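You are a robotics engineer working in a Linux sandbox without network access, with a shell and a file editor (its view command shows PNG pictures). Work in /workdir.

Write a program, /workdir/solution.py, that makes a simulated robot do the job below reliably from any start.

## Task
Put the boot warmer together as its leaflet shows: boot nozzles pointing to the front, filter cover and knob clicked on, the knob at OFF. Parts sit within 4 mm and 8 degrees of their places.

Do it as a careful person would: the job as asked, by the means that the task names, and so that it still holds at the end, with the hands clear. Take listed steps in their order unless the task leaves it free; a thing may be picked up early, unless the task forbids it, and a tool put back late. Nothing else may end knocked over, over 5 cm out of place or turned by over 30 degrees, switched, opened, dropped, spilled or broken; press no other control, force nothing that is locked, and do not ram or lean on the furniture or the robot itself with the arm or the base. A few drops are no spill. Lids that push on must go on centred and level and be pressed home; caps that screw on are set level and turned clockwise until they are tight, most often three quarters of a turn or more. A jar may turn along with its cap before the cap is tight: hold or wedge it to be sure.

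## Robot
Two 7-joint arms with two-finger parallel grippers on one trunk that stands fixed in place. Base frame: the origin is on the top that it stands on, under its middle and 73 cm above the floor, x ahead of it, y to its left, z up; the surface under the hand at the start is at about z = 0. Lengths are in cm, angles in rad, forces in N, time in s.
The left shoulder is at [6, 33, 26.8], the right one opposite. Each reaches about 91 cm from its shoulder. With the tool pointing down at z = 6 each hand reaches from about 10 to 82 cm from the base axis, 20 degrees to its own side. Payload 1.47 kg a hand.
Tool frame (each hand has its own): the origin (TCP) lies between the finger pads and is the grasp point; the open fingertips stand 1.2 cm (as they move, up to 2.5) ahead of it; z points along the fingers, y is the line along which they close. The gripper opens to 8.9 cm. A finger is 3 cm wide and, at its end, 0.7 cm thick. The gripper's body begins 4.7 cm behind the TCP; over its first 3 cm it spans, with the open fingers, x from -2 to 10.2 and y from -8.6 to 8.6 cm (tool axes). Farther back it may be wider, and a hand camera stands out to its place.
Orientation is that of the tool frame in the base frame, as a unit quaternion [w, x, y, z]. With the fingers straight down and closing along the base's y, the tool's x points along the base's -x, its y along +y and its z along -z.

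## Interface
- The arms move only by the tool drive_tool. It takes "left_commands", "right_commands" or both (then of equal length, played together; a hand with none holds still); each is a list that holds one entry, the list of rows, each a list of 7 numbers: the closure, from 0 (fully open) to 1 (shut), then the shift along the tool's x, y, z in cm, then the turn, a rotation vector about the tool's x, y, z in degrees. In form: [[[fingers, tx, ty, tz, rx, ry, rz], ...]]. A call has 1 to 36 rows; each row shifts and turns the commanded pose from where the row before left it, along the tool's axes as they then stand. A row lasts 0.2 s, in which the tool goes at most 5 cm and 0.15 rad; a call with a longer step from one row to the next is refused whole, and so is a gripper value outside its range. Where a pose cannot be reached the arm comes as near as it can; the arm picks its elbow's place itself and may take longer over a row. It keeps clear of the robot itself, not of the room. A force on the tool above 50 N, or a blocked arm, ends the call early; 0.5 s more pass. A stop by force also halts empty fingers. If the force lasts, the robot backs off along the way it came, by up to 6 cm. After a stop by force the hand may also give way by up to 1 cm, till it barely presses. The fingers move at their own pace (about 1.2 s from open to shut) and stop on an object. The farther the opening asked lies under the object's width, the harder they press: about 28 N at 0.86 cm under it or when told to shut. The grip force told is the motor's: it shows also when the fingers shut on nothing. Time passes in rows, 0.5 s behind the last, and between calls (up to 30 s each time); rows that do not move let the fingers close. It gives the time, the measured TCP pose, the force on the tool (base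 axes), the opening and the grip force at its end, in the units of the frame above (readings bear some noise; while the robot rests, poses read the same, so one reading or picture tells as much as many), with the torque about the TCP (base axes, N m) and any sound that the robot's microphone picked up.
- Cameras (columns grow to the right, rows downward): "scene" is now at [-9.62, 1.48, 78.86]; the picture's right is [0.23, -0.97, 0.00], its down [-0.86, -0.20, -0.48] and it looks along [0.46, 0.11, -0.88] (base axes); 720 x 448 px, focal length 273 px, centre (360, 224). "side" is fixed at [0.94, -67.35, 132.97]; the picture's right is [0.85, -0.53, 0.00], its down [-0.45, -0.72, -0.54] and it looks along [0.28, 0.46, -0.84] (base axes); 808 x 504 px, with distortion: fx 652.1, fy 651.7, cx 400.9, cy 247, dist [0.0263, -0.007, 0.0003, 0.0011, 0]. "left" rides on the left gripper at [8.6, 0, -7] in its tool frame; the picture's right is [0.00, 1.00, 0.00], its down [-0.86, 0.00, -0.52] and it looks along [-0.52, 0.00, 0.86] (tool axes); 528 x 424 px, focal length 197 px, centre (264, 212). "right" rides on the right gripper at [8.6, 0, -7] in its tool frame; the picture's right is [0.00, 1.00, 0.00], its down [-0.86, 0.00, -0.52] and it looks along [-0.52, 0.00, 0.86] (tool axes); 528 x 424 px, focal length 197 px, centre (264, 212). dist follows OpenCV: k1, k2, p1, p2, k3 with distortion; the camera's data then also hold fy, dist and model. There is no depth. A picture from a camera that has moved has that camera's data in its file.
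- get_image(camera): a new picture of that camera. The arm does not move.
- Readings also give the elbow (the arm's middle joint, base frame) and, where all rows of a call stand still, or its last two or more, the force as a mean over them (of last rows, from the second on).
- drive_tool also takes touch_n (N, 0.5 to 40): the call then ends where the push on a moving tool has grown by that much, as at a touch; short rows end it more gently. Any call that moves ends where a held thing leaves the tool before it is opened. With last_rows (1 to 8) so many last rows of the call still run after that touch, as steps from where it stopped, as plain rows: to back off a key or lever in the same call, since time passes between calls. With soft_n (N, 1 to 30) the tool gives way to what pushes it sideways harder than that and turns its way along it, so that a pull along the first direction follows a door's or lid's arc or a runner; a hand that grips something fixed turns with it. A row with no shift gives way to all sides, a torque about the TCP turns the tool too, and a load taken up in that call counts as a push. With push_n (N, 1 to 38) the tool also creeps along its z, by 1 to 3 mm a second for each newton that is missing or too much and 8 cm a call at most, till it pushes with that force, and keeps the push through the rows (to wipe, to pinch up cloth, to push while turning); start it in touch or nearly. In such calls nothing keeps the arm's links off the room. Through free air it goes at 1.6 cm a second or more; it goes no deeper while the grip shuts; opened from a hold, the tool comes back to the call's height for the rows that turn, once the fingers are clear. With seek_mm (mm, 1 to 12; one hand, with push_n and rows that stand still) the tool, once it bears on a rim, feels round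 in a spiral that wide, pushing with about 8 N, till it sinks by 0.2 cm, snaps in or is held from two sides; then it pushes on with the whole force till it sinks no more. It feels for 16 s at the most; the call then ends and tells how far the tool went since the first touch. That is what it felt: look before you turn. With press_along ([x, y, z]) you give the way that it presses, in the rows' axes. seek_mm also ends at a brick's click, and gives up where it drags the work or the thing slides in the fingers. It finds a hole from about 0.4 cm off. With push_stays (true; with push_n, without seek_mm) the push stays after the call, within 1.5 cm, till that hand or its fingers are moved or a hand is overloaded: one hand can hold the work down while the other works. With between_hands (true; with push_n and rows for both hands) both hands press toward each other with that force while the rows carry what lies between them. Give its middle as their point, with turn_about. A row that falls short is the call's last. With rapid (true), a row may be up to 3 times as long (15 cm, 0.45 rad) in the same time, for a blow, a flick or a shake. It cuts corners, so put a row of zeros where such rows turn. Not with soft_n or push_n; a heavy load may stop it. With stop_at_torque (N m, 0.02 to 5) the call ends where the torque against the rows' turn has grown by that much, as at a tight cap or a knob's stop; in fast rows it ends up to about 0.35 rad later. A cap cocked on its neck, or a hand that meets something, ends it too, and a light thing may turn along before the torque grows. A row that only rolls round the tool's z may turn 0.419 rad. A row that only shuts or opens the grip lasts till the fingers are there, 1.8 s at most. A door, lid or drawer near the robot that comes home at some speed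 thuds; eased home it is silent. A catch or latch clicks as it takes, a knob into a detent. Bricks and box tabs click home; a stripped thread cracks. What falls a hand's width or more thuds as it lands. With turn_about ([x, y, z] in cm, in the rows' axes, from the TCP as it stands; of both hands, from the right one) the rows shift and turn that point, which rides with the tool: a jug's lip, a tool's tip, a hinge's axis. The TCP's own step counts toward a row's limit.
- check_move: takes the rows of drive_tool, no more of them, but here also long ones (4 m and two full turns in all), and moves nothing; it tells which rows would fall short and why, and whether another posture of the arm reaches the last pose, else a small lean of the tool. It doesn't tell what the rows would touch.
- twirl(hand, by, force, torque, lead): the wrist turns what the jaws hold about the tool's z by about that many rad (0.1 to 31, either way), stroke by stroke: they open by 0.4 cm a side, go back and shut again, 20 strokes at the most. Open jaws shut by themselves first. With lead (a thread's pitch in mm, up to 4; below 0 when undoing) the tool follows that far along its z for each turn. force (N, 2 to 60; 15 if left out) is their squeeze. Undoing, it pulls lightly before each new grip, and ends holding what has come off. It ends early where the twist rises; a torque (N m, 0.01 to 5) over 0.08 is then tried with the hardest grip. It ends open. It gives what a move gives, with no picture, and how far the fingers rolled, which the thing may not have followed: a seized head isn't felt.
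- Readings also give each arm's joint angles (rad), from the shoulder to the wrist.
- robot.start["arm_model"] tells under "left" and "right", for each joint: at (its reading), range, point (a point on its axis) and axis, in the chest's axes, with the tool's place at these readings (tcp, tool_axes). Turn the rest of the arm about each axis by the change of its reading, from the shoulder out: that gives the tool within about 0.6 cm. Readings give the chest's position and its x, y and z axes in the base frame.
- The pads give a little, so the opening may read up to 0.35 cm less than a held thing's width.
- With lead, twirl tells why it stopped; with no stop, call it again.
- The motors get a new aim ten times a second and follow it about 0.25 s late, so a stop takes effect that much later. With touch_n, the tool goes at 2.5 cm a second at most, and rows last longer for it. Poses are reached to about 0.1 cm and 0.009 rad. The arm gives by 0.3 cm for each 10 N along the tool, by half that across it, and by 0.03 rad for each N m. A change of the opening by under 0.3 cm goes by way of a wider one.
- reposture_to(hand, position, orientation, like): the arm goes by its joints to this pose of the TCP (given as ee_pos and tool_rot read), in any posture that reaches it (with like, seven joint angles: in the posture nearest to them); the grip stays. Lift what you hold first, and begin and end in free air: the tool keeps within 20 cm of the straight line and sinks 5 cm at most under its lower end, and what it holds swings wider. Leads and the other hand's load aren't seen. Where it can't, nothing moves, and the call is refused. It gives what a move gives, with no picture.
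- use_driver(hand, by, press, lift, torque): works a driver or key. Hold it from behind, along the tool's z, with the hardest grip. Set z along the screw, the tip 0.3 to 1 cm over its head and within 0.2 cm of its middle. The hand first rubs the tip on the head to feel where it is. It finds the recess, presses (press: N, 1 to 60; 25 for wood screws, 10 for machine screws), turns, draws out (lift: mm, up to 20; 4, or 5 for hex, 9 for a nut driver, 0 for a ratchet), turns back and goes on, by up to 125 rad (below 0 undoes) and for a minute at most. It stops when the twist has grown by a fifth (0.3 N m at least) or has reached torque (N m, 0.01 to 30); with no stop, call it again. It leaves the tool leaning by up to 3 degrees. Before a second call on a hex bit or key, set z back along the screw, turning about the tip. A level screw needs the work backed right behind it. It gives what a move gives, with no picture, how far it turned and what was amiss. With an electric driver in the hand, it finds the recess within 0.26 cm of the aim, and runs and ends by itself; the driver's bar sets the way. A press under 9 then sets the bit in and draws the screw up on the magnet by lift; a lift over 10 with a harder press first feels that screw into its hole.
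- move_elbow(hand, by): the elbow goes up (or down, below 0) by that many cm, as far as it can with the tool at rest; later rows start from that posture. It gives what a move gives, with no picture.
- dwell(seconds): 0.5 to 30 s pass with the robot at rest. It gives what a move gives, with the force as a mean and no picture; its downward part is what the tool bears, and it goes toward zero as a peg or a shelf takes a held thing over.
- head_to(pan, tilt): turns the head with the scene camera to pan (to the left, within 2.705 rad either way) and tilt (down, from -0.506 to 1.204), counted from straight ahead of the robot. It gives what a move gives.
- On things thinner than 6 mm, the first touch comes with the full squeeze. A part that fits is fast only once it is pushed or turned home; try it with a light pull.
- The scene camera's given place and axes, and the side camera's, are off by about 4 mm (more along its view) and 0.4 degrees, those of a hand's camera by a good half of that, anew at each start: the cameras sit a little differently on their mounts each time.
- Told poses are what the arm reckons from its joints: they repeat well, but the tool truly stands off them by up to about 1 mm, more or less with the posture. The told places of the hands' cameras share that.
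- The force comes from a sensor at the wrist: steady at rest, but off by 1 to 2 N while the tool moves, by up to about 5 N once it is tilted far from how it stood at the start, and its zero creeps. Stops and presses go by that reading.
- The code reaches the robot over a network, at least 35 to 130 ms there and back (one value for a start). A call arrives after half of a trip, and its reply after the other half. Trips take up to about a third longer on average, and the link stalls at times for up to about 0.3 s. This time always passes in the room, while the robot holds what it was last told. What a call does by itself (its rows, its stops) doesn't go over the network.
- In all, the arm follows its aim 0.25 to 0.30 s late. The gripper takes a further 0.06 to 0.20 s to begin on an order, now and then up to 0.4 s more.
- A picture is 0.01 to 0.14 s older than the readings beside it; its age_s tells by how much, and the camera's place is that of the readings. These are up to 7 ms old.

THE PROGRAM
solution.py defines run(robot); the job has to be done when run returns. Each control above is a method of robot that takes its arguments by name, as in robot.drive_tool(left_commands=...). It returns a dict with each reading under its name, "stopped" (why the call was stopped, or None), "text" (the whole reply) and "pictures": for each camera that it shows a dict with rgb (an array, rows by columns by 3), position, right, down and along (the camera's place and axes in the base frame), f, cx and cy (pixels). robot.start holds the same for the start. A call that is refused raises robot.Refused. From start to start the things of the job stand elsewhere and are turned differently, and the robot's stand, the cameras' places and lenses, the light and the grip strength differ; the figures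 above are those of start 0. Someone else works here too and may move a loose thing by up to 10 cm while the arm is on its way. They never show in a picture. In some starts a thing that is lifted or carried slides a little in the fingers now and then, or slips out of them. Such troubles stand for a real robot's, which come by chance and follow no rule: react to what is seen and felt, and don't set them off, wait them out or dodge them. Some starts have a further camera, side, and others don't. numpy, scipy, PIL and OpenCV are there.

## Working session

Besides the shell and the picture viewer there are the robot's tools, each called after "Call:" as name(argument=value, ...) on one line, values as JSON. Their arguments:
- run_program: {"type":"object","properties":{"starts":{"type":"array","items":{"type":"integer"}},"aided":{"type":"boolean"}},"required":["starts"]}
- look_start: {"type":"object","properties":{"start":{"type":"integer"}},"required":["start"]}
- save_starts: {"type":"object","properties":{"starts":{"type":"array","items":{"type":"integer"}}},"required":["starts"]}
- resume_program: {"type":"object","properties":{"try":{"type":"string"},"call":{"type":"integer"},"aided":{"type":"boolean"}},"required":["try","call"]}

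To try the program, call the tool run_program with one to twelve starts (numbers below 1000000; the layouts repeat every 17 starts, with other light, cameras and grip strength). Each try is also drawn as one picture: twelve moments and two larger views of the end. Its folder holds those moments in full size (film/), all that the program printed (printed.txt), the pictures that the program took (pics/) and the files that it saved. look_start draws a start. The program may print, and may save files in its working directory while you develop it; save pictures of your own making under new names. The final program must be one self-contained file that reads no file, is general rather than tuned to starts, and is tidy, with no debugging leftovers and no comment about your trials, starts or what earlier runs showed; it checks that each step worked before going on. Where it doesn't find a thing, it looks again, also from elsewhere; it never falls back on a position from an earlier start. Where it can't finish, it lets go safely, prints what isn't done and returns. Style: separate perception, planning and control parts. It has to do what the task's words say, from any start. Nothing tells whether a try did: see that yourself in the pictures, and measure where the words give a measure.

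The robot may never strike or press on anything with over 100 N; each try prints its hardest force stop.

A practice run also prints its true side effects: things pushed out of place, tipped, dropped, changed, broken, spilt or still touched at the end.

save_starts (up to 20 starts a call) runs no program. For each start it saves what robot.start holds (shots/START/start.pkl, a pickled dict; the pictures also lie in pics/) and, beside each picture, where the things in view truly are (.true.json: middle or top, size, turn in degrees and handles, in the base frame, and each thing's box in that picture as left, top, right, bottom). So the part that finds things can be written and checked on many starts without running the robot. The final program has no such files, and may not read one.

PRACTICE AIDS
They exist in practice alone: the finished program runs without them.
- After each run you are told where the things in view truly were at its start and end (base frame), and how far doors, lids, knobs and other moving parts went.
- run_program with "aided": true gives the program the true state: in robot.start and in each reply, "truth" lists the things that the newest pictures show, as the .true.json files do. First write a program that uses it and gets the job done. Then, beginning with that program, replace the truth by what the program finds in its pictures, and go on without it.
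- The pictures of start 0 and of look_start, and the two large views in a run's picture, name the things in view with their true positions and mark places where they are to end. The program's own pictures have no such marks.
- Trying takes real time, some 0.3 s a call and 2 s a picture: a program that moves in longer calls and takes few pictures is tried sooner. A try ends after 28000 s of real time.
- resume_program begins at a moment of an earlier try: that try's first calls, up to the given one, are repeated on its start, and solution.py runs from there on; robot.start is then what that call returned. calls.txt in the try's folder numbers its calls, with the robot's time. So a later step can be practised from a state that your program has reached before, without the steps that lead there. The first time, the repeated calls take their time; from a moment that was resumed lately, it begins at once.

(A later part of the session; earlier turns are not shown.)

```bash
cd /workdir; cat src/s00_geometry.py src/s10_models.py src/s15_arm.py
```

```text
"""Puts the boot warmer together in the order of its leaflet.

The file has five parts: geometry and models, perception, planning, control, and the job itself.
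Lengths are in cm and forces in N. A pose is a 4 x 4 matrix in the robot's base frame.
"""
import contextlib
import itertools
from collections import Counter
from dataclasses import dataclass, field, replace
from functools import cache, cached_property

import cv2
import numpy as np
from scipy import ndimage
from scipy.spatial import ConvexHull
from scipy.spatial.transform import Rotation

# ======================================================================================
# Geometry
# ======================================================================================

X, Y, Z = np.eye(3)
HANDS = ("left", "right")


def pose(rotation=None, position=(0, 0, 0)):
    T = np.eye(4)
    if rotation is not None:
        T[:3, :3] = rotation
    T[:3, 3] = position
    return T


def shift(x=0.0, y=0.0, z=0.0):
    return pose(None, (x, y, z))


def turn(axis, degrees):
    return pose(Rotation.from_rotvec(np.asarray(axis, float) * np.radians(degrees)).as_matrix())


def inverse(T):
    return pose(T[:3, :3].T, -T[:3, :3].T @ T[:3, 3])


def apply(T, points):
    return np.asarray(points, float) @ T[:3, :3].T + T[:3, 3]


def unit(v):
    return v / (np.linalg.norm(v, axis=-1, keepdims=True) + 1e-12)


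def heading(direction):
    return np.degrees(np.arctan2(direction[1], direction[0]))


def rotation_vector(R):
    return Rotation.from_matrix(R).as_rotvec()


def nudge(T, twist, pivot):
    """T moved by twist[:3] and turned by the rotation vector twist[3:] about the pivot."""
    R = Rotation.from_rotvec(twist[3:]).as_matrix()
    return pose(R, pivot + twist[:3] - R @ pivot) @ T


def twist_between(A, B, point=(0, 0, 0)):
    """The twist that takes pose A to pose B, measured at a point that rides with them."""
    return np.r_[apply(B, point) - apply(A, point), rotation_vector(B[:3, :3] @ A[:3, :3].T)]


def separation(A, B, point=(0, 0, 0)):
    """How far two poses lie apart, in cm and degrees."""
    twist = twist_between(A, B, point)
    return np.linalg.norm(twist[:3]), np.degrees(np.linalg.norm(twist[3:]))


def between(A, B, share):
    return nudge(A, share * twist_between(A, B), A[:3, 3])


def aligned(T, direction, target, pivot):
    """T turned about a point of its own by the least angle that lays one of its directions on the target."""
    now = T[:3, :3] @ direction
    axis = np.cross(now, target)
    angle = np.arctan2(np.linalg.norm(axis), now @ target)
    return nudge(T, np.r_[0, 0, 0, unit(axis) * angle], apply(T, pivot))


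DOWN = turn(Y, 180)


class Boxes:
    """Oriented boxes, for tests of distance and of the line of sight."""

    def __init__(self, poses=(), halves=()):
        self.poses = np.array(poses, float).reshape(-1, 4, 4)
        self.halves = np.array(halves, float).reshape(-1, 3)

    @classmethod
    def spanning(cls, *spans):
        """Boxes along the axes, each given as (x0, x1, y0, y1, z0, z1)."""
        spans = np.array(spans, float).reshape(-1, 3, 2)
        return cls([pose(None, s.mean(1)) for s in spans], np.abs(spans[:, :, 1] - spans[:, :, 0]) / 2)

    def __add__(self, other):
        return Boxes(np.concatenate([self.poses, other.poses]), np.concatenate([self.halves, other.halves]))

    def __len__(self):
        return len(self.halves)

    def __getitem__(self, which):
        return Boxes(self.poses[which], self.halves[which])

    def at(self, T):
        return Boxes(T @ self.poses, self.halves)

    def grown(self, by):
        return Boxes(self.poses, np.maximum(self.halves + by, 0.01))

    def _local(self, points):
        return (points[None] - self.poses[:, None, :3, 3]) @ self.poses[:, :3, :3]

    def distances(self, points):
        """Signed distances, boxes by points."""
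        over = np.abs(self._local(points)) - self.halves[:, None]
        outside = np.maximum(over, 0)
        return np.sqrt(np.einsum("bpk,bpk->bp", outside, outside)) + np.minimum(over.max(2), 0)

    def distance(self, points):
        """The signed distance from each point to the nearest box."""
        return self.distances(points).min(0) if len(self) else np.full(len(points), np.inf)

    def near(self, point, radius):
        return self[self.distances(np.asarray(point, float)[None])[:, 0] < radius]

    def hide(self, eye, points):
        """Which points are hidden from the eye."""
        return self.depth(eye, points - eye) < 1

    def depth(self, eye, rays):
        """After how many of its own lengths each ray from the eye meets a box."""
        depth = np.full(len(rays), np.inf)
        if not len(rays):
            return depth
        directions = unit(rays)
        offsets = self.poses[:, :3, 3] - eye
        spread = np.linalg.norm(self.halves, axis=1) / np.linalg.norm(offsets, axis=1)
        widest = np.where(spread < 1, np.sqrt(np.maximum(1 - spread ** 2, 0)), -1)
        box, ray = np.nonzero(unit(offsets) @ directions.T >= widest[:, None])
        origins = np.einsum("bk,bkj->bj", -offsets, self.poses[:, :3, :3])[box]
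        local = np.einsum("pk,pkj->pj", rays[ray], self.poses[box, :3, :3]) + 1e-12
        a, b = (-self.halves[box] - origins) / local, (self.halves[box] - origins) / local
        enter, leave = np.minimum(a, b).max(1), np.maximum(a, b).min(1)
        hit = (enter < leave) & (enter > 0)
        np.minimum.at(depth, ray[hit], enter[hit])
        return depth

    def corners(self):
        signs = np.array(list(itertools.product((-1, 1), repeat=3)))
        return (signs * self.halves[:, None]) @ self.poses[:, :3, :3].transpose(0, 2, 1) + self.poses[:, None, :3, 3]

    def surface(self, spacing):
        """Points spread over the faces."""
        points = []
        for T, half in zip(self.poses, self.halves):
            ticks = [np.linspace(-1, 1, int(np.ceil(2 * h / spacing)) + 1) for h in half]
            grid = np.stack(np.meshgrid(*ticks), -1).reshape(-1, 3)
            points.append(apply(T, grid[np.abs(grid).max(1) > 0.999] * half))
        return np.concatenate(points)

    def gaps(self, frames, others, limit):
        """How far these boxes, carried to each frame, stay from each of the others, up to a limit."""
        gaps = np.full((len(frames), len(others)), float(limit))
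        if not len(self) or not gaps.size:
            return gaps
        poses = frames[:, None] @ self.poses
        rough = others.distances(poses[..., :3, 3].reshape(-1, 3)).reshape(len(others), len(frames), len(self))
        k, n, m = np.nonzero(rough - np.linalg.norm(self.halves, axis=1) < limit)
        A, B = poses[n, m], others.poses[k]
        R = A[:, :3, :3].transpose(0, 2, 1) @ B[:, :3, :3]
        offset = (B[:, None, :3, 3] - A[:, None, :3, 3]) @ A[:, :3, :3]
        theirs = R.transpose(0, 2, 1)
        across = np.cross(np.eye(3)[None, :, None], theirs[:, None]).reshape(-1, 9, 3) + 1e-6 * X
        axes = np.concatenate([np.broadcast_to(np.eye(3), R.shape), theirs, unit(across)], 1)
        apart = (np.abs((axes * offset).sum(2)) - (np.abs(axes) * self.halves[m, None]).sum(2)
                 - (np.abs(axes @ R) * others.halves[k, None]).sum(2))
        np.minimum.at(gaps, (n, k), apart.max(1))
        return gaps

    def clearance(self, frames, others, limit=4.0):
        """How far these boxes, carried to each frame, stay from the nearest of the others."""
        chunks = np.array_split(frames, len(frames) // 100 + 1)
        return np.concatenate([self.gaps(chunk, others, limit).min(1, initial=limit) for chunk in chunks])


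class Shape:
    """A skin over a stack of rounded rectangles, with dark patches on it.

    A ring is (z, half length in x, half length in y, corner radius, offset in x). The rings listed in
    creases show as lines from inside the outline too. A patch is (middle, half side u, half side v),
    and faces along u x v.
    """

    def __init__(self, rings, creases=(), patches=(), steps=3):
        loops = [self._ring(steps, *ring) for ring in rings]
        n = len(loops[0])
        self.vertices = np.concatenate(loops + [[loops[0].mean(0), loops[-1].mean(0)]])
        last, faces = n * (len(loops) - 1), []
        for i in range(n):
            j = (i + 1) % n
            faces += [(last + n, j, i), (last + n + 1, last + i, last + j)]
            for k in range(0, last, n):
                faces += [(k + i, k + j, k + n + j), (k + i, k + n + j, k + n + i)]
        self.faces = np.array(faces)
        a, b, c = self.vertices[self.faces].transpose(1, 0, 2)
        self.normals = unit(np.cross(b - a, c - a))
        sides = {}
        for f, face in enumerate(faces):
            for i, j in zip(face, face[1:] + face[:1]):
                sides.setdefault((min(i, j), max(i, j)), [0, 0])[i > j] = f
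        edges, pairs = np.array(list(sides)), np.array(list(sides.values()))
        ends, normals = self.vertices[edges], self.normals[pairs]
        bend = np.einsum("ij,ij->i", np.cross(normals[:, 0], normals[:, 1]), unit(ends[:, 1] - ends[:, 0]))
        is_crease = (edges[:, 0] // n == edges[:, 1] // n) & np.isin(edges[:, 0] // n, creases)
        shown = (bend > 1e-3) | is_crease
        self.edges, self.edge_normals, self.is_crease = ends[shown], normals[shown], is_crease[shown]
        outlines = [np.array(m) + np.array([[-1, -1], [1, -1], [1, 1], [-1, 1]]) @ np.array([u, v], float)
                    for m, u, v in patches]
        self.marks = np.array([(o[i], o[(i + 1) % 4]) for o in outlines for i in range(4)]).reshape(-1, 2, 3)
        self.mark_normals = np.array([unit(np.cross(u, v)) for _, u, v in patches for _ in range(4)]).reshape(-1, 3)
        self.middle = (self.vertices.min(0) + self.vertices.max(0)) / 2

    def hides(self, eye, points):
        """Which of its own points the shape hides from the eye."""
        corners = self.vertices[self.faces] - eye
        front = np.einsum("ij,ij->i", self.normals, corners[:, 0]) < 0
        corners, normals, rays = corners[front], self.normals[front], points - eye
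        covered = rays @ normals.T - np.einsum("ij,ij->i", normals, corners[:, 0]) < -0.03
        for k in range(3):
            covered &= rays @ np.cross(corners[:, k], corners[:, k - 1]).T > 0
        return covered.any(1)

    @staticmethod
    def _ring(steps, z, a, b, r, offset=0.0):
        angles = np.radians(np.linspace(0, 90, steps))
        points = []
        for k, (sx, sy) in enumerate(((1, 1), (-1, 1), (-1, -1), (1, -1))):
            for t in angles + k * np.pi / 2:
                points.append((offset + sx * (a - r + 1e-3) + r * np.cos(t), sy * (b - r + 1e-3) + r * np.sin(t), z))
        return np.array(points)


# ======================================================================================
# Models: the parts, the base, the things around them, and the hand
# ======================================================================================

PLUG = 2.2  # length of every square plug
BASE_TOP = 7.0
BOARD_TOP = 1.2


@dataclass(eq=False)
class Kind:
    """A kind of part. Its frame has the origin at the foot, and the base's axes once it is fitted.

    A grip is (closing axis, width, drawback, points of the part that may lie between the pads, the best first).
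    """
    name: str
    colour: str
    shape: Shape
    boxes: Boxes
    symmetries: list
    grips: list
    mass_centre: tuple
    skin: np.ndarray = field(init=False)
    rests: list = field(init=False)

    def __post_init__(self):
        self.skin = self.boxes.grown(-0.15).surface(0.9)
        self.rests = self._resting_poses()

    def nearest_twin(self, T, reference):
        """Of the poses that look like T, the one turned least from the reference."""
        return max((T @ S for S in self.symmetries), key=lambda twin: np.sum(twin[:3, :3] * reference[:3, :3]))

    def _resting_poses(self):
        """The poses in which the part can lie on level ground, its middle over the origin."""
        vertices, rests = self.shape.vertices, []
        hull = ConvexHull(vertices)
        planes = hull.equations[np.unique(hull.equations.round(2), axis=0, return_index=True)[1]]
        for plane in sorted(planes, key=lambda p: p[2]):
            down = plane[:3]
            T = turn(X, 180) if down[2] > 0.999 else aligned(pose(), down, -Z, (0, 0, 0))
            foot = apply(T, vertices[vertices @ down + plane[3] > -0.06])[:, :2]
            margin = -(ConvexHull(foot, qhull_options="QJ").equations @ [*apply(T, self.mass_centre)[:2], 1]).max()
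            known = any((R @ S)[2, :3] @ -down > 0.95 for R in rests for S in self.symmetries)
            if margin > 0.15 and not known:
                x, y, _ = apply(T, self.shape.middle)
                rests.append(shift(-x, -y, -apply(T, vertices)[:, 2].min()) @ T)
        return rests


def row_of(count, pitch, along, middle, u, v):
    return [(np.array(middle) + along * pitch * (i - (count - 1) / 2), u, v) for i in range(count)]


def plug_rings(half):
    return [(0, half - 0.08, half - 0.08, 0.12), (0.15, half, half, 0.12), (PLUG, half, half, 0.12)]


def spins(count):
    return [turn(Z, 360 * k / count) for k in range(count)]


def tube(name, colour, half, plug, length):
    mouth = plug + 0.08
    shape = Shape(plug_rings(plug) + [(PLUG, half, half, 0.36), (length, half, half, 0.36),
                                      (length, mouth, mouth, 0.05), (length - PLUG, mouth, mouth, 0.05)],
                  creases=(3, 4, 5))
    points = [(0, 0, length - depth) for depth in (2.4, 1.5, 3.6, 4.8, 6.0, 7.0)]
    return Kind(name, colour, shape,
                Boxes.spanning((-half, half, -half, half, PLUG, length), (-plug, plug, -plug, plug, 0, PLUG)),
                spins(4), [(X, 2 * half, 0, points), (Y, 2 * half, 0, points)], (0, 0, length / 2))


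BOOT_TUBE = tube("boot tube", "grey", 2.1, 1.69, 10.8)
GLOVE_TUBE = tube("glove tube", "teal", 1.5, 1.1, 9.6)
PADDLE = Kind(
    "glove paddle", "teal",
    Shape(plug_rings(1.1) + [(PLUG, 1.5, 1.5, 0.3), (2.75, 1.5, 1.5, 0.3), (4.8, 0.9, 2.6, 0.85),
                             (8.0, 0.9, 2.6, 0.85), (9.0, 0.8, 2.1, 0.75), (9.5, 0.52, 1.07, 0.45)],
          creases=(3,), steps=4,
          patches=[p for s in (1, -1) for p in row_of(4, 0.8, Z, (s * 0.91, 0, 6.4), (0, s * 1.4, 0), (0, 0, 0.16))]),
    Boxes.spanning((-0.9, 0.9, -2.6, 2.6, 4.2, 8.7), (-0.8, 0.8, -1.8, 1.8, 8.7, 9.5),
                   (-1.4, 1.4, -1.7, 1.7, PLUG, 4.2), (-1.1, 1.1, -1.1, 1.1, 0, PLUG)),
    spins(2),
    [(X, 1.8, 0, [(0, 0, 6.6), (0, 0, 7.6)]), (Y, 5.2, 1, [(0, 0, 6.4), (0, 0, 7.2), (0, 0, 5.6)]),
     (X, 2.2, 3, [(0, 0, 0.6)]), (Y, 2.2, 3, [(0, 0, 0.6)])],
    (0, 0, 4.9))
NOZZLE = Kind(
    "boot nozzle", "orange",
    Shape(plug_rings(1.69) + [(PLUG, 2.1, 2.1, 0.3), (3.46, 2.1, 2.1, 0.3), (4.6, 4.46, 2.3, 2.2, -1.6),
                              (5.72, 4.7, 2.3, 2.25, -1.95), (6.52, 4.44, 2.06, 2.0, -1.78),
                              (7.0, 3.3, 1.22, 1.1, -1.83)],
          creases=(3,), steps=5, patches=row_of(5, 1.1, X, (-1.84, 0, 7.01), (0.2, 0, 0), (0, 0.7, 0))),
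    Boxes.spanning((-5.2, 2.0, -2.3, 2.3, 4.1, 7.0), (-6.6, 2.8, -1.5, 1.5, 4.4, 6.7),
                   (-2.1, 2.1, -2.1, 2.1, PLUG, 4.1), (-1.7, 1.7, -1.7, 1.7, 0, PLUG)),
    spins(1),
    [(Y, 4.6, 0, [(-0.5, 0, 4.7), (-0.5, 0, 5.4), (-1.8, 0, 5.2), (-3.0, 0, 5.2)]), (Z, 7.0, 2, [(-0.3, 0, 3.5)])],
    (-1.0, 0, 4.1))
FILTER = Kind(
    "air filter", "white",
    Shape([(0, 0.7, 3.3, 0.07), (5, 0.7, 3.3, 0.07)], creases=(0, 1),
          patches=[p for s in (1, -1) for p in row_of(7, 0.8, Y, (s * 0.71, 0, 2.5), (0, s * 0.28, 0), (0, 0, 1.9))]),
    Boxes.spanning((-0.7, 0.7, -3.3, 3.3, 0, 5)),
    spins(2) + [shift(z=5) @ turn(axis, 180) for axis in (X, Y)],
    [(X, 1.4, 0, [(0, y, z) for y in (0, 1.5, -1.5) for z in (4.65, 0.35)] + [(0, y, 2.5) for y in (2.3, -2.3)]),
     (Y, 6.6, 1, [(0, 0, z) for z in (4.4, 0.6, 3.5, 1.5, 2.5)]), (Z, 5.0, 1, [(0, y, 2.5) for y in (0, 2, -2)])],
    (0, 0, 2.5))
COVER = Kind(
    "filter cover", "orange",
    Shape([(1.9, 1.12, 3.8, 0.02), (0, 1.12, 3.8, 0.02), (0, 1.5, 4.1, 0.28), (2.0, 1.5, 4.1, 0.28),
           (2.2, 1.3, 3.9, 0.15)],
          creases=(1, 2), patches=row_of(7, 0.9, Y, (0, 0, 2.21), (0.8, 0, 0), (0, 0.2, 0))),
    Boxes.spanning((-1.5, 1.5, -4.1, 4.1, 0, 2.2)),
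    spins(2),
    [(X, 3.0, 0, [(0, y, 1.2) for y in (0, 1.5, -1.5, 3, -3)]), (Y, 8.2, 2, [(0, 0, 1.2)]),
     (Z, 2.2, 1, [(0, y, 1.1) for y in (0, 3, -3)])],
    (0, 0, 1.3))
KNOB = Kind(
    "timer knob", "white",
    Shape([(z, r, r, r) for z, r in ((1.2, 0.4), (0, 0.4), (0, 1.7), (0.4, 1.7), (0.42, 1.44), (1.9, 1.44))],
          creases=(1, 4, 5), steps=5),
    Boxes([turn(Z, a) @ shift(z=0.95) for a in (0, 45, 90, 135)], [(1.45, 0.6, 0.95)] * 4),
    spins(24),
    [(turn(Z, a)[:3, 0], 3.1, 0, [(0, 0, 1.05)]) for a in range(0, 180, 15)],
    (0, 0, 0.9))
TROUGH = Kind(
    "drip trough", "grey",
    Shape([(0, 2.17, 8.97, 0.4), (2.4, 2.2, 9.0, 0.4), (2.4, 1.93, 8.73, 0.2), (0.3, 1.9, 8.7, 0.2)],
          creases=(1, 2, 3)),
    Boxes.spanning((-2.2, 2.2, -9, 9, 0, 2.4)),
    spins(2),
    [(X, 4.4, 0, [(0, y, z) for y in (0, 2, -2, 4, -4, 6.5, -6.5) for z in (1.85, 1.2)]),
     (Z, 2.4, 1, [(0, y, 1.2) for y in (0, 4, -4)])],
    (0, 0, 1.0))
STOCK = [(NOZZLE, 2), (COVER, 1), (PADDLE, 2), (GLOVE_TUBE, 2), (FILTER, 1), (KNOB, 1), (TROUGH, 1), (BOOT_TUBE, 4)]

# The base's frame lies under its middle: x toward its back, y to the left as seen from its front.
BOOT_SOCKETS = [(6.6, 5.2), (6.6, -5.2)]
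GLOVE_SOCKETS = [(1.0, 12.2), (1.0, -12.2)]
FILTER_SLOT, KNOB_PIN, TROUGH_RECESS = (-0.5, 4.2), (-0.5, -5.2), (-6.8, 0.0)
BASE = Shape([(0, 10, 15, 1.2), (BASE_TOP, 10, 15, 1.2)], creases=(1,), steps=4,
             patches=[((*at, BASE_TOP), (a, 0, 0), (0, b, 0)) for at, a, b in
                      [(s, 1.74, 1.74) for s in BOOT_SOCKETS] + [(s, 1.14, 1.14) for s in GLOVE_SOCKETS]
                      + [(TROUGH_RECESS, 2.29, 9.09)]])
BASE_BOXES = Boxes.spanning((-10, 10, -15, 15, 0, BASE_TOP))
BASE_FITTINGS = Boxes.spanning((-1.6, 0.6, 0.5, 7.9, 7, 7.4), (-0.9, -0.1, -5.6, -4.8, 7, 8.1))


@dataclass(eq=False)
class Place:
    """Where a part ends, in the base's frame. It slides the last stretch down into or over what holds it."""
    name: str
    kind: Kind
    pose: np.ndarray
    slide: float = PLUG
    below: "Place" = None
    clicks: bool = False

    @property
    def turns(self):
        """The ways round in which the part is right: the knob has its pointer to show OFF."""
        return [pose()] if self.kind is KNOB else self.kind.symmetries


def plugged_into_base(name, kind, sockets):
    return [Place(f"{side} {name}", kind, shift(*at, BASE_TOP - PLUG)) for side, at in zip(HANDS, sockets)]


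def plugged_into_tubes(name, kind, tubes):
    return [Place(f"{side} {name}", kind, tube.pose @ shift(z=tube.kind.shape.vertices[:, 2].max() - PLUG), below=tube)
            for side, tube in zip(HANDS, tubes)]


LOWER_TUBES = plugged_into_base("lower boot tube", BOOT_TUBE, BOOT_SOCKETS)
UPPER_TUBES = plugged_into_tubes("upper boot tube", BOOT_TUBE, LOWER_TUBES)
GLOVE_TUBES = plugged_into_base("glove tube", GLOVE_TUBE, GLOVE_SOCKETS)
PLACES = [  # in the leaflet's order
    Place("air filter", FILTER, shift(*FILTER_SLOT, BASE_TOP - 3.45), slide=3.85),
    Place("filter cover", COVER, shift(*FILTER_SLOT, BASE_TOP), slide=1.55, clicks=True),
    Place("knob", KNOB, shift(*KNOB_PIN, BASE_TOP), slide=1.1, clicks=True),
    Place("drip trough", TROUGH, shift(*TROUGH_RECESS, BASE_TOP - 1.0), slide=1.0),
    *LOWER_TUBES,
    *UPPER_TUBES,
    *plugged_into_tubes("boot nozzle", NOZZLE, UPPER_TUBES),
    *GLOVE_TUBES,
    *plugged_into_tubes("glove paddle", PADDLE, GLOVE_TUBES),
]

BOARD = Shape([(0, 16.5, 44, 0.05), (BOARD_TOP, 16.5, 44, 0.05)])
BOARD_BOXES = Boxes.spanning((-16.5, 16.5, -44, 44, 0, BOARD_TOP))
CRADLES = Boxes([shift(x, side * y, 2.0) for side in (1, -1) for x, y in ((1.1, 22.5), (1.1, 30.5), (2.1, 39.0))],
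                [(half, half, 0.8) for _ in range(2) for half in (1.7, 1.7, 2.3)])

# The leaflet is a panel that leans back on a stand. Its frame lies under the panel's lower edge.
LEAFLET_PANEL = shift(z=0.6) @ turn(Y, 30)
LEAFLET = Shape([(0, 0.1, 21, 0.02), (30, 0.1, 21, 0.02)], creases=(1,))
LEAFLET_BOXES = (Boxes.spanning((-0.1, 0.5, -21, 21, 0, 30)).at(LEAFLET_PANEL)
                 + Boxes.spanning((0, 19.3, -21, 21, 0, 0.6), (6, 19.3, -19, 19, 0, 9), (12, 19.3, -19, 19, 9, 20)))

# The robot's own fixed parts: the columns of the arms and the camera mast between them.
COLUMNS = Boxes([shift(6, y, z) @ turn(Z, a) for y in (33, -33) for z in (13, 0.6) for a in (0, 45, 90, 135)],
                [half for _ in range(2) for half in [(4.9, 2.1, 13)] * 4 + [(6.3, 2.6, 0.6)] * 4])
MAST = (Boxes.spanning((-5, 5, -5, 5, 0, 6), (-12, 6, -4, 4, 6, 13))
        + Boxes.spanning((-2, 2, -2, 2, 0, 75)).at(shift(z=12) @ turn(Y, -14)))

OPEN_GAP = 8.89
CAMERA_MOUNT = pose(Rotation.from_matrix(np.array([[0, 1, 0], [-0.8557, 0, -0.5175], [-0.5175, 0, 0.8557]]).T)
                    .as_matrix(), (8.6, 0, -7))


def fingertip(gap):
    """How far the fingertips stand ahead of the TCP; the fingers swing on links 5.5 cm long."""
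    return np.sqrt(5.5 ** 2 - (gap / 2 - 0.9) ** 2) - 3.0


def finger_boxes(gap):
    tip, g = fingertip(gap), gap / 2
    steps = [(1.6, 0.75, 0.7, 0), (1.6, 1.25, 3.6, 0.7), (1.5, 2.4, 5.0, 3.6), (1.5, 3.7, 7.0, 5.0)]
    return Boxes.spanning(*[(-half, half, s * g, s * (g + thick), tip - a, tip - b)
                            for s in (1, -1) for half, thick, a, b in steps])


def palm_boxes(gap):
    wide = max(gap / 2 + 3.9, 5.0)
    return (Boxes.spanning((-1.5, 1.5, -wide, wide, -9.5, -4.7), (-2.1, 2.1, -4, 4, -7.7, -4.7),
                           (-3.2, 3.2, -5, 5, -11, -7.7), (-3.9, 3.9, -4.3, 4.3, -15, -11))
            + Boxes.spanning((-1.5, 1.5, -1.5, 1.5, -3.3, -0.1)).at(CAMERA_MOUNT)
            + Boxes.spanning((-0.6, 0.6, -0.6, 0.6, 0, 9)).at(shift(9, 0, -9) @ turn(Y, -135)))


def hand_boxes(gap):
    return finger_boxes(gap) + palm_boxes(gap)



class Arm:
    """The kinematics of one arm, worked out for many postures at a time."""

    LEVER = 30.0  # cm that weigh as much as one radian

    def __init__(self, model, chest):
        self.zero = np.array(model["at"], float)
        self.low, self.high = np.array(model["range"], float).T
        self.points = apply(chest, model["point"])
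        self.axes = unit(np.array(model["axis"]) @ chest[:3, :3].T)
        self.tool = chest @ pose(Rotation.from_matrix(np.array(model["tool_axes"]).T).as_matrix(), model["tcp"])
        self.shoulder = self.points[1]
        _, shoulder, crook, elbow, wrist, _, flange = self.points
        back = self.axes[4] * np.sign(self.axes[4] @ (elbow - wrist))
        self.housing = Boxes([shift(*shoulder) @ turn(Z, a) for a in range(0, 180, 30)], [(9.6, 2.6, 6.5)] * 6)
        balls = [(1, (shoulder + crook) / 2, 8.0), (2, crook, 7.0), (2, elbow, 9.0),
                 (3, wrist + 27 * back, 7.0), (3, wrist + 18 * back, 6.5), (4, wrist + 9 * back, 7.5), (4, wrist, 7.5),
                 (5, flange - 9 * self.tool[:3, 2], 5.5), (5, flange - 3 * self.tool[:3, 2], 4.8)]
        self.ball_links, self.ball_centres, self.ball_radii = (np.array(column) for column in zip(*balls))

    def _motions(self, q):
        """How each link has moved from the model's posture."""
        R = Rotation.from_rotvec(((q - self.zero)[..., None] * self.axes).reshape(-1, 3)).as_matrix()
        M = np.tile(np.eye(4), (len(q), 7, 1, 1))
        M[..., :3, :3] = R.reshape(-1, 7, 3, 3)
        M[..., :3, 3] = self.points - np.einsum("njab,jb->nja", M[..., :3, :3], self.points)
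        for j in range(1, 7):
            M[:, j] = M[:, j - 1] @ M[:, j]
        return M

    def tools(self, q):
        return self._motions(np.atleast_2d(q))[:, 6] @ self.tool

    def balls(self, q):
        """The centres of the balls that wrap the links."""
        M = self._motions(np.atleast_2d(q))[:, self.ball_links]
        return np.einsum("njab,jb->nja", M[..., :3, :3], self.ball_centres) + M[..., :3, 3]

    def boxes(self, q):
        """Boxes over the links, from the wrist back, and over the shoulder's housing."""
        cubes = Boxes([shift(*c) for c in self.balls(q)[0]], np.repeat(0.85 * self.ball_radii[:, None], 3, 1))
        return cubes[::-1] + self.housing

    def _jacobians(self, q):
        M = self._motions(q)
        tools = M[:, 6] @ self.tool
        axes = np.einsum("njab,jb->nja", M[..., :3, :3], self.axes)
        levers = tools[:, None, :3, 3] - np.einsum("njab,jb->nja", M[..., :3, :3], self.points) - M[..., :3, 3]
        return tools, np.concatenate([np.cross(axes, levers) / self.LEVER, axes], 2).transpose(0, 2, 1)

    def follow(self, targets, seeds):
        """The postures next to the seeds that reach the targets, and which of them do. The third joint rests."""
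        q = np.array(np.broadcast_to(seeds, (len(targets), 7)))
        miss = np.ones(len(q))
        for _ in range(40):
            busy = np.nonzero(miss > 3e-4)[0]
            if not len(busy):
                break
            tools, J = self._jacobians(q[busy])
            J[:, :, 2] = 0
            error = np.c_[(targets[busy, :3, 3] - tools[:, :3, 3]) / self.LEVER,
                          rotation_vector(targets[busy, :3, :3] @ tools[:, :3, :3].transpose(0, 2, 1))]
            miss[busy] = np.linalg.norm(error, axis=1)
            JT = J.transpose(0, 2, 1)
            step = (JT @ np.linalg.solve(J @ JT + 1e-3 * np.eye(6), error[..., None]))[..., 0]
            q[busy] += step * np.minimum(1, 0.6 / (np.abs(step).max(1, keepdims=True) + 1e-9))
        return q, (miss < 2e-3) & self._within(q)

    def _within(self, q):
        return ((q > self.low + 0.08) & (q < self.high - 0.08)).all(1)

    def solve(self, targets):
        """The easiest elbow-up posture for each target, and its strain: infinite where there is none."""
        best, least = np.zeros((len(targets), 7)), np.full(len(targets), np.inf)
        wrists = targets[:, :3, 3] - 25 * targets[:, :3, 2] - self.shoulder
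        for roll in (0.0, 1.3, -1.3):
            todo = np.nonzero(least > 0.6)[0]
            if not len(todo):
                break
            seeds = np.tile([0, 0, 0, 1.3, roll, 1.3, 0], (len(todo), 1))
            seeds[:, 0] = self.axes[0, 2] * np.arctan2(wrists[todo, 1], wrists[todo, 0])
            turned = self.tools(seeds)[:, :3, :3].transpose(0, 2, 1) @ targets[todo, :3, :3]
            seeds[:, 6] = (self.axes[6] @ self.tool[:3, 2]
                           * np.arctan2(turned[:, 1, 0] - turned[:, 0, 1], turned[:, 0, 0] + turned[:, 1, 1]))
            q, _ = self.follow(targets[todo], seeds)
            q[:, 4::2] = (q[:, 4::2] + np.pi) % (2 * np.pi) - np.pi
            q, reached = self.follow(targets[todo], np.clip(q, self.low, self.high))
            strain = np.where(reached, self.strain(q), np.inf)
            better = strain < least[todo]
            best[todo[better]], least[todo[better]] = q[better], strain[better]
        return best, least

    def strain(self, q):
        """Grows near the joints' stops, near singular postures and with a twisted forearm."""
        room = np.minimum(q - self.low, self.high - q)
        agility = np.linalg.svd(self._jacobians(q)[1], compute_uv=False)[:, -1]
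        return ((np.maximum(1 - room / 0.5, 0) ** 2).sum(1) * 2 + np.maximum(1 - agility / 0.25, 0) ** 2 * 4
                + 0.12 * q[:, 4] ** 2 + 0.02 * q[:, 6] ** 2)
```

```bash
cd /workdir; sed -n 1,360p src/s20_perception.py
```

```text
# ======================================================================================
# Perception: colours, outlines, and the search for things in the hand cameras' pictures
# ======================================================================================

# Colours against the table's: the ranges of tint, warmth and brightness (all logarithms), and how they fade out.
PALETTE = {
    "table": ((-0.03, 0.005, 0.012), (-0.025, 0.015, 0.02), (-1.5, 0.3, 0.2)),
    "wood": ((0.085, 0.17, 0.03), (0.22, 0.46, 0.045), (-1.6, 0.3, 0.2)),
    "dark": ((0.045, 0.07, 0.016), (-0.07, 0.06, 0.04), (-4.0, -0.65, 0.1)),
    "grey": ((0.045, 0.08, 0.016), (-0.07, 0.08, 0.04), (-4.0, 0.12, 0.12)),
    "white": ((0.04, 0.1, 0.025), (0.0, 0.1, 0.04), (0.1, 0.9, 0.1)),
    "teal": ((-1.6, -0.35, 0.09), (0.0, 0.25, 0.08), (-3.5, -0.3, 0.2)),
    "orange": ((0.38, 0.7, 0.06), (0.35, 1.1, 0.12), (-2.5, 0.1, 0.2)),
}
PART_COLOURS = ("grey", "white", "teal", "orange")


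def shades(rgb):
    """Tint, warmth and brightness."""
    red, green, blue = np.moveaxis(np.log(rgb + 4.0), -1, 0)
    return np.stack([red - green + 0.4 * (blue - green), green - blue, (red + green + blue) / 3], -1)


@dataclass
class Camera:
    """What has been learnt about a hand's camera: how it sits on its mount, and how the table looks to it."""
    correction: np.ndarray = field(default_factory=pose)
    table: np.ndarray = None


class View:
    """A picture from a hand's camera. The robot's boxes say what of the robot was in the way."""

    def __init__(self, picture, camera, tool, robot):
        axes = np.array([picture["right"], picture["down"], picture["along"]]).T
        self.told = pose(Rotation.from_matrix(axes).as_matrix(), picture["position"])
        self.camera, self.tool, self.robot = camera, tool, robot
        self.rgb, self.focal = picture["rgb"], picture["f"]
        self.centre = np.array([picture["cx"], picture["cy"]]) - 0.5
        self.size = np.array(self.rgb.shape[1::-1])

    @property
    def pose(self):
        return self.told @ self.camera.correction

    @property
    def eye(self):
        return self.pose[:3, 3]

    def project(self, points):
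        """Pixels and depths."""
        local = apply(inverse(self.pose), points)
        return local[..., :2] / np.maximum(local[..., 2:], 0.1) * self.focal + self.centre, local[..., 2]

    def frames(self, pixels, depth):
        return (depth > 1) & ((pixels > 3) & (pixels < self.size - 4)).all(-1)

    def sees(self, points, blockers=Boxes()):
        seen = self.frames(*self.project(points))
        seen[seen] = ~(self.robot + blockers).hide(self.eye, points[seen])
        return seen

    def read(self, image, points):
        """An image's values where the points show."""
        column, row = np.moveaxis(np.clip(self.project(points)[0].round(), 0, self.size - 1).astype(int), -1, 0)
        return image[row, column]

    def smooth(self, sigma):
        return cv2.GaussianBlur(self.rgb.astype(np.float32), (0, 0), sigma)

    @cached_property
    def sharp(self):
        return self.smooth(0.6)

    @cached_property
    def likenesses(self):
        """How well each pixel matches each colour, from 0 to 255."""
        image = self.smooth(0.9)
        channels = cv2.split(shades(image) - self.camera.table.astype(np.float32))
        grain, images = (1.0 / (image[..., 1] + 4)) ** 2, {}
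        for name, ranges in PALETTE.items():
            off = sum((values - np.clip(values, low, high)) ** 2 / (fade ** 2 + grain)
                      for values, (low, high, fade) in zip(channels, ranges))
            images[name] = (255 * np.exp(-off / 2)).astype(np.uint8)
        return images

    @cached_property
    def shares(self):
        """How likely each pixel is to show each colour rather than another, from 0 to 255."""
        names = ("table", "wood", *PART_COLOURS)
        total = sum(self.likeness(name) for name in names) + 0.02
        return {name: (self.likenesses[name] / total).astype(np.uint8) for name in names}

    def likeness(self, colour):
        return self.likenesses[colour] * np.float32(1 / 255)

    def share(self, *colours):
        return sum(self.shares[name] * np.float32(1 / 255) for name in colours)


def ground_grid(x_range, y_range, step, z=0.0):
    x, y = np.meshgrid(np.arange(*x_range, step), np.arange(*y_range, step), indexing="ij")
    return np.stack([x, y, np.full(x.shape, float(z))], -1)


def learn_table_colour(camera, views):
    """Takes the table's colour from the ground right before the robot."""
    points = ground_grid((9, 21), (-40, 40), 0.7).reshape(-1, 3)
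    samples = np.concatenate([shades(view.read(view.smooth(1.5), points[view.sees(points, COLUMNS + MAST)]))
                              for view in views if view.camera is camera])
    middle = np.median(samples, 0)
    for width in (0.06, 0.03, 0.02):
        plain = samples[np.linalg.norm(samples[:, :2] - middle[:2], axis=1) < width]
        middle = np.median(plain, 0)
    camera.table = np.r_[middle[:2], np.percentile(plain[:, 2], 60)]


def mosaic(views, points, image_of, blockers=Boxes()):
    """The mean of some image over the views that see each point, and how many do."""
    flat = points.reshape(-1, 3)
    total, count = np.zeros(len(flat)), np.zeros(len(flat))
    for view in views:
        seen = view.sees(flat, blockers)
        total[seen] += view.read(image_of(view), flat[seen])
        count += seen
    return (total / np.maximum(count, 1)).reshape(points.shape[:-1]), count.reshape(points.shape[:-1])


# ---- Outlines ----------------------------------------------------------------------

RIM, CREASE, MARK = range(3)
SURE = 0.33  # a fit of this quality is taken for the thing itself


def outline(shape, T, view, blockers):
    """The visible points on a shape's lines, with their pixels, outward normals and type of line."""
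    eye = apply(inverse(T), view.eye)
    facing = np.einsum("ekj,ej->ek", shape.edge_normals, eye - shape.edges[:, 0]) > 0
    rim = facing[:, 0] != facing[:, 1]
    drawn = rim | (shape.is_crease & facing[:, 0])
    marked = np.einsum("ij,ij->i", shape.mark_normals, unit(eye - shape.marks[:, 0])) > 0.25
    lines = np.concatenate([np.where(facing[:, 0, None, None], shape.edges, shape.edges[:, ::-1])[drawn],
                            shape.marks[marked]])
    types = np.r_[np.where(rim[drawn], RIM, CREASE), np.full(marked.sum(), MARK)]
    ends, depth = view.project(apply(T, lines))
    run = ends[:, 1] - ends[:, 0]
    length = np.linalg.norm(run, axis=1)
    counts = np.where((length > 1.5) & (depth.max(1) > 1), np.clip(length / 3, 1, 80), 0).astype(int)
    line = np.repeat(np.arange(len(lines)), counts)
    along = (np.arange(len(line)) - np.repeat(np.cumsum(counts) - counts, counts) + 0.5) / counts[line]
    points = lines[line, 0] + along[:, None] * (lines[line, 1] - lines[line, 0])
    keep = view.sees(apply(T, points), blockers) & ~shape.hides(eye, points)
    line, points = line[keep], apply(T, points[keep])
    pixels = view.project(points)[0]
    tangents = unit(view.project(points + 0.1 * unit(lines[line, 1] - lines[line, 0]) @ T[:3, :3].T)[0] - pixels)
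    return points, pixels, tangents @ np.array([[0, 1], [-1, 0]]), types[line]


def sample(image, pixels):
    return cv2.remap(image, pixels.astype(np.float32), None, cv2.INTER_LINEAR, borderMode=cv2.BORDER_REPLICATE)


class Tracer:
    """Looks for a shape's lines in one view."""

    def __init__(self, shape, view, blockers, colour=None):
        self.shape, self.view, self.blockers, self.colour = shape, view, blockers, colour

    def measure(self, T, reach):
        """For each point on the lines: the pixels to the nearest edge, its trust, and how a twist changes that."""
        points, pixels, normals, types = outline(self.shape, T, self.view, self.blockers)
        if not len(points):
            return np.zeros(0), np.zeros(0), np.zeros((0, 6))
        steps = np.arange(-reach - 1, reach + 1.01, 0.5)
        across = pixels[:, None] + steps[:, None] * normals[:, None]
        tangents = normals[:, None, ::-1] * [1, -1]
        before, on, after = (sample(self.view.sharp, across + k * tangents) for k in (-1.2, 0, 1.2))
        profile = (before + on + after) / 3
        slope = profile[:, 2:] - profile[:, :-2]
        strength = np.where((types == MARK)[:, None], np.maximum(slope.sum(2), 0) / 1.7, np.linalg.norm(slope, axis=2))
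        skew = np.linalg.norm(after - before, axis=2)[:, 1:-1] / 2.4
        trust = strength ** 2 / (strength ** 2 + 4 * skew ** 2 + (2 + 0.03 * profile[:, 1:-1].mean(2)) ** 2)
        appeal = np.sqrt(strength) * trust * np.exp(-0.5 * (steps[1:-1] / reach) ** 2)
        if self.colour:
            mask = self.view.shares[self.colour]
            inside, outside = (sample(mask, across[:, 1:-1] + k * normals[:, None]) / 255 for k in (-1.5, 1.5))
            appeal *= np.where((types == RIM)[:, None], 0.35 + np.maximum(inside - outside, -0.25), 1)
        peak = (strength[:, 1:-1] >= strength[:, :-2]) & (strength[:, 1:-1] > strength[:, 2:])
        row, best = np.arange(len(points)), np.where(peak, appeal[:, 1:-1], -1).argmax(1) + 1
        low, top, high = (strength[row, best + k] for k in (-1, 0, 1))
        offsets = steps[best + 1] + np.clip(0.25 * (low - high) / np.minimum(low - 2 * top + high, -1e-6), -0.5, 0.5)
        depth = self.view.project(points)[1]
        lean = -((pixels - self.view.centre) * normals).sum(1)
        pull = np.c_[normals * self.view.focal, lean] / depth[:, None] @ self.view.pose[:3, :3].T
        levers = points - apply(T, self.shape.middle)
        return offsets, trust[row, best] * peak.any(1), np.c_[pull, np.cross(levers, pull)]

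    def _zoom(self, T):
        """Near the camera, the same error of the model spans more pixels."""
        return np.clip(24 / np.linalg.norm(apply(T, self.shape.middle) - self.view.eye), 1, 2)

    def equations(self, T, reach):
        reach *= self._zoom(T)
        offsets, trust, J = self.measure(T, reach)
        weights = trust / (1 + (offsets / (0.35 * reach)) ** 2) ** 2
        return (J.T * weights) @ J, J.T @ (weights * offsets)

    def support(self, T):
        """How many of the line's points lie on an edge, and how many there are."""
        zoom = self._zoom(T)
        offsets, trust, _ = self.measure(T, 1.5 * zoom)
        return (trust * np.exp(-0.5 * (offsets / (0.6 * zoom)) ** 2)).sum(), len(offsets)

    def strays(self, T):
        """How many points of the outline have something else than the shape's colour just inside."""
        _, pixels, normals, types = outline(self.shape, T, self.view, self.blockers)
        inside = (pixels - 2.5 * normals)[types == RIM]
        colours = ("grey", "white") if self.colour in ("grey", "white") else (self.colour,)
        return (1 - sample(self.view.share(*colours), inside[:, None])).sum() if len(inside) else 0


def stiffness(shifts, degrees, axes=np.eye(3)):
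    """How firmly a pose is believed, given its spreads along and about three axes."""
    frame = np.kron(np.eye(2), axes)
    return frame @ np.diag(np.r_[np.broadcast_to(shifts, 3), np.radians(np.broadcast_to(degrees, 3))] ** -2.0) @ frame.T


@dataclass
class Fit:
    pose: np.ndarray
    hits: float
    points: int
    doubt: float = 0.0

    @property
    def quality(self):
        return self.hits / (self.points + 10)

    @property
    def merit(self):
        return self.hits - 0.3 * self.points - self.doubt


def fit(tracers, guess, belief, reaches=(5, 4, 3, 2, 1.5, 1.5), believed=None):
    """The pose near a guess at which a shape's lines lie on the pictures' edges."""
    T, middle = guess, tracers[0].shape.middle
    believed = guess if believed is None else believed
    for reach in reaches:
        A, b = (sum(terms) for terms in zip(*(tracer.equations(T, reach) for tracer in tracers)))
        twist = np.linalg.solve(A + belief, b + belief @ twist_between(T, believed, middle))
        T = nudge(T, twist, apply(T, middle))
    return Fit(T, *np.sum([tracer.support(T) for tracer in tracers], 0))


def calibrate(views, base, blockers=Boxes()):
    """Sets how the cameras sit on their mounts so that all views agree on the base. Gives the base's fit."""
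    cameras = list({id(view.camera): view.camera for view in views}.values())
    tracers = [Tracer(BASE, view, blockers) for view in views]
    level = shift(*base[:2, 3], BOARD_TOP) @ turn(Z, heading(base[:3, 0]))
    size = 6 + 6 * len(cameras)
    for reach in (6, 4, 3, 2, 1.5, 1.5):
        A, b, pivot = np.zeros((size, size)), np.zeros(size), apply(base, BASE.middle)
        A[:6, :6] = stiffness((5, 5, 0.03), (0.05, 0.05, 10))
        b[:6] = A[:6, :6] @ twist_between(base, level, BASE.middle)
        for k, camera in enumerate(cameras, 1):
            own = slice(6 * k, 6 * k + 6)
            A[own, own] = stiffness(0.1, 0.12)
            b[own] = A[own, own] @ twist_between(camera.correction, pose())
            for tracer in (t for t in tracers if t.view.camera is camera):
                R = tracer.view.pose[:3, :3]
                M = np.zeros((6, size))
                M[:, :6], M[:, own] = np.eye(6), -np.kron(np.eye(2), R)
                M[:3, 6 * k + 3:6 * k + 6] = -np.cross(R.T, pivot - tracer.view.eye).T
                A_view, b_view = tracer.equations(base, reach)
                A, b = A + M.T @ A_view @ M, b + M.T @ b_view
        twists = np.linalg.solve(A, b).reshape(-1, 6)
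        base = nudge(base, twists[0], pivot)
        for camera, twist in zip(cameras, twists[1:]):
            camera.correction = camera.correction @ nudge(pose(), twist, np.zeros(3))
    return Fit(base, *np.sum([tracer.support(base) for tracer in tracers], 0))


# ---- The base, the board and the room ------------------------------------------------

def match_rectangle(evidence, grid, half_x, half_y):
    """Where an upright rectangle is best filled by the evidence, with little of it around."""
    step = grid[1, 0, 0] - grid[0, 0, 0]
    reach = np.hypot(half_x, half_y) + 4
    around = ground_grid((-reach // step * step, reach + step), (-reach // step * step, reach + step), step)
    best = (-np.inf, None)
    for yaw in range(-90, 90, 3):
        beyond = (np.abs(apply(turn(Z, -yaw), around)[..., :2]) - (half_x, half_y)).max(2)
        kernel = np.where(beyond < 0, 1.0, np.where(beyond < 3, -1.0, 0.0))
        anchor = np.unravel_index(np.linalg.norm(around, axis=2).argmin(), beyond.shape)[::-1]
        score = cv2.filter2D(evidence, -1, kernel, anchor=tuple(map(int, anchor)), borderType=cv2.BORDER_CONSTANT)
        if score.max() > best[0]:
            best = score.max(), shift(*grid.reshape(-1, 3)[score.argmax(), :2]) @ turn(Z, yaw)
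    return best[1]


def find_base(views, blockers=COLUMNS + MAST):
    grid = ground_grid((8, 75), (-65, 65), 0.8, BOARD_TOP + BASE_TOP)
    dark, count = mosaic(views, grid, lambda view: view.share("grey"), blockers)
    spot = shift(z=BOARD_TOP) @ match_rectangle((2 * dark - 1) * (count > 0), grid, 10, 15)
    return fit_base(views, [spot @ S for S in spins(2)], blockers)


def fit_base(views, guesses, blockers):
    """The base's best fit from starting points in and around the guesses."""
    tracers = [Tracer(BASE, view, blockers, "grey") for view in views if view.sees(apply(guesses[0], BASE.vertices)).any()]
    belief = stiffness((3, 3, 0.1), (0.2, 0.2, 10))
    return max((fit(tracers, guess @ shift(x, y), belief) for guess in guesses
                for x, y in itertools.product((-0.8, 0, 0.8), repeat=2)), key=lambda found: found.merit)


def find_board(views, base):
    blockers = COLUMNS + MAST + BASE_BOXES.at(base)
    grid = ground_grid((8, 75), (-85, 85), 0.8, BOARD_TOP)
    wood, _ = mosaic(views, grid, lambda view: view.share("wood") - view.share("table"), blockers)
    spot = match_rectangle(wood, grid, 16.5, 44)
    spot = max((spot @ S for S in spins(2)), key=lambda T: T[:3, 0] @ base[:3, 0])
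    tracers = [Tracer(BOARD, view, blockers, "wood") for view in views]
    return fit(tracers, spot, stiffness((3, 3, 0.02), (0.02, 0.02, 5)), (8, 6, 4, 3, 2, 1.5))


def find_leaflet(views, board):
    """The leaflet's stand, somewhere behind the board."""
    panel = apply(LEAFLET_PANEL, ground_grid((-21, 21.1), (1, 30), 1.5)[..., [2, 0, 1]].reshape(-1, 3))
    spots = [board @ shift(x, y) for x in np.arange(14, 30, 0.8) for y in np.arange(-24, 24.1, 0.8)]
    points = np.array([apply(spot, panel) for spot in spots])
    score = np.zeros(len(spots))
    for view in views:
        paper = view.share("white") - 3 * view.share("table", "wood")
        score += (view.read(paper, points) * view.frames(*view.project(points))).sum(1)
    tracers = [Tracer(LEAFLET, view, BOARD_BOXES.at(board), "white") for view in views]
    belief = stiffness((2, 2, 0.05), (0.1, 0.1, 8))
    found = max((fit(tracers, spots[score.argmax()] @ shift(x) @ LEAFLET_PANEL, belief, (8, 6, 4, 3, 2, 1.5))
                 for x in (-1.5, 0, 1.5)), key=lambda f: f.merit)
    return found.pose @ inverse(LEAFLET_PANEL), found.quality


def find_table(views, board):
    """The table top as far as it is seen, as a box."""
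    grid = ground_grid((-50, 60), (-100, 100), 1.0)
    share, _ = mosaic(views, apply(board, grid), lambda view: view.share("table"), COLUMNS + MAST)
    x, y, _ = grid[ndimage.binary_opening(share > 0.6, np.ones((3, 3)))].T
    return Boxes.spanning((x.min() - 0.5, x.max() + 0.5, y.min() - 0.5, y.max() + 0.5, -5, 0)).at(board)


@dataclass(eq=False)
class Thing:
    kind: Kind
    pose: np.ndarray
    inspected: bool = False

    @property
    def boxes(self):
        return self.kind.boxes.at(self.pose)
```

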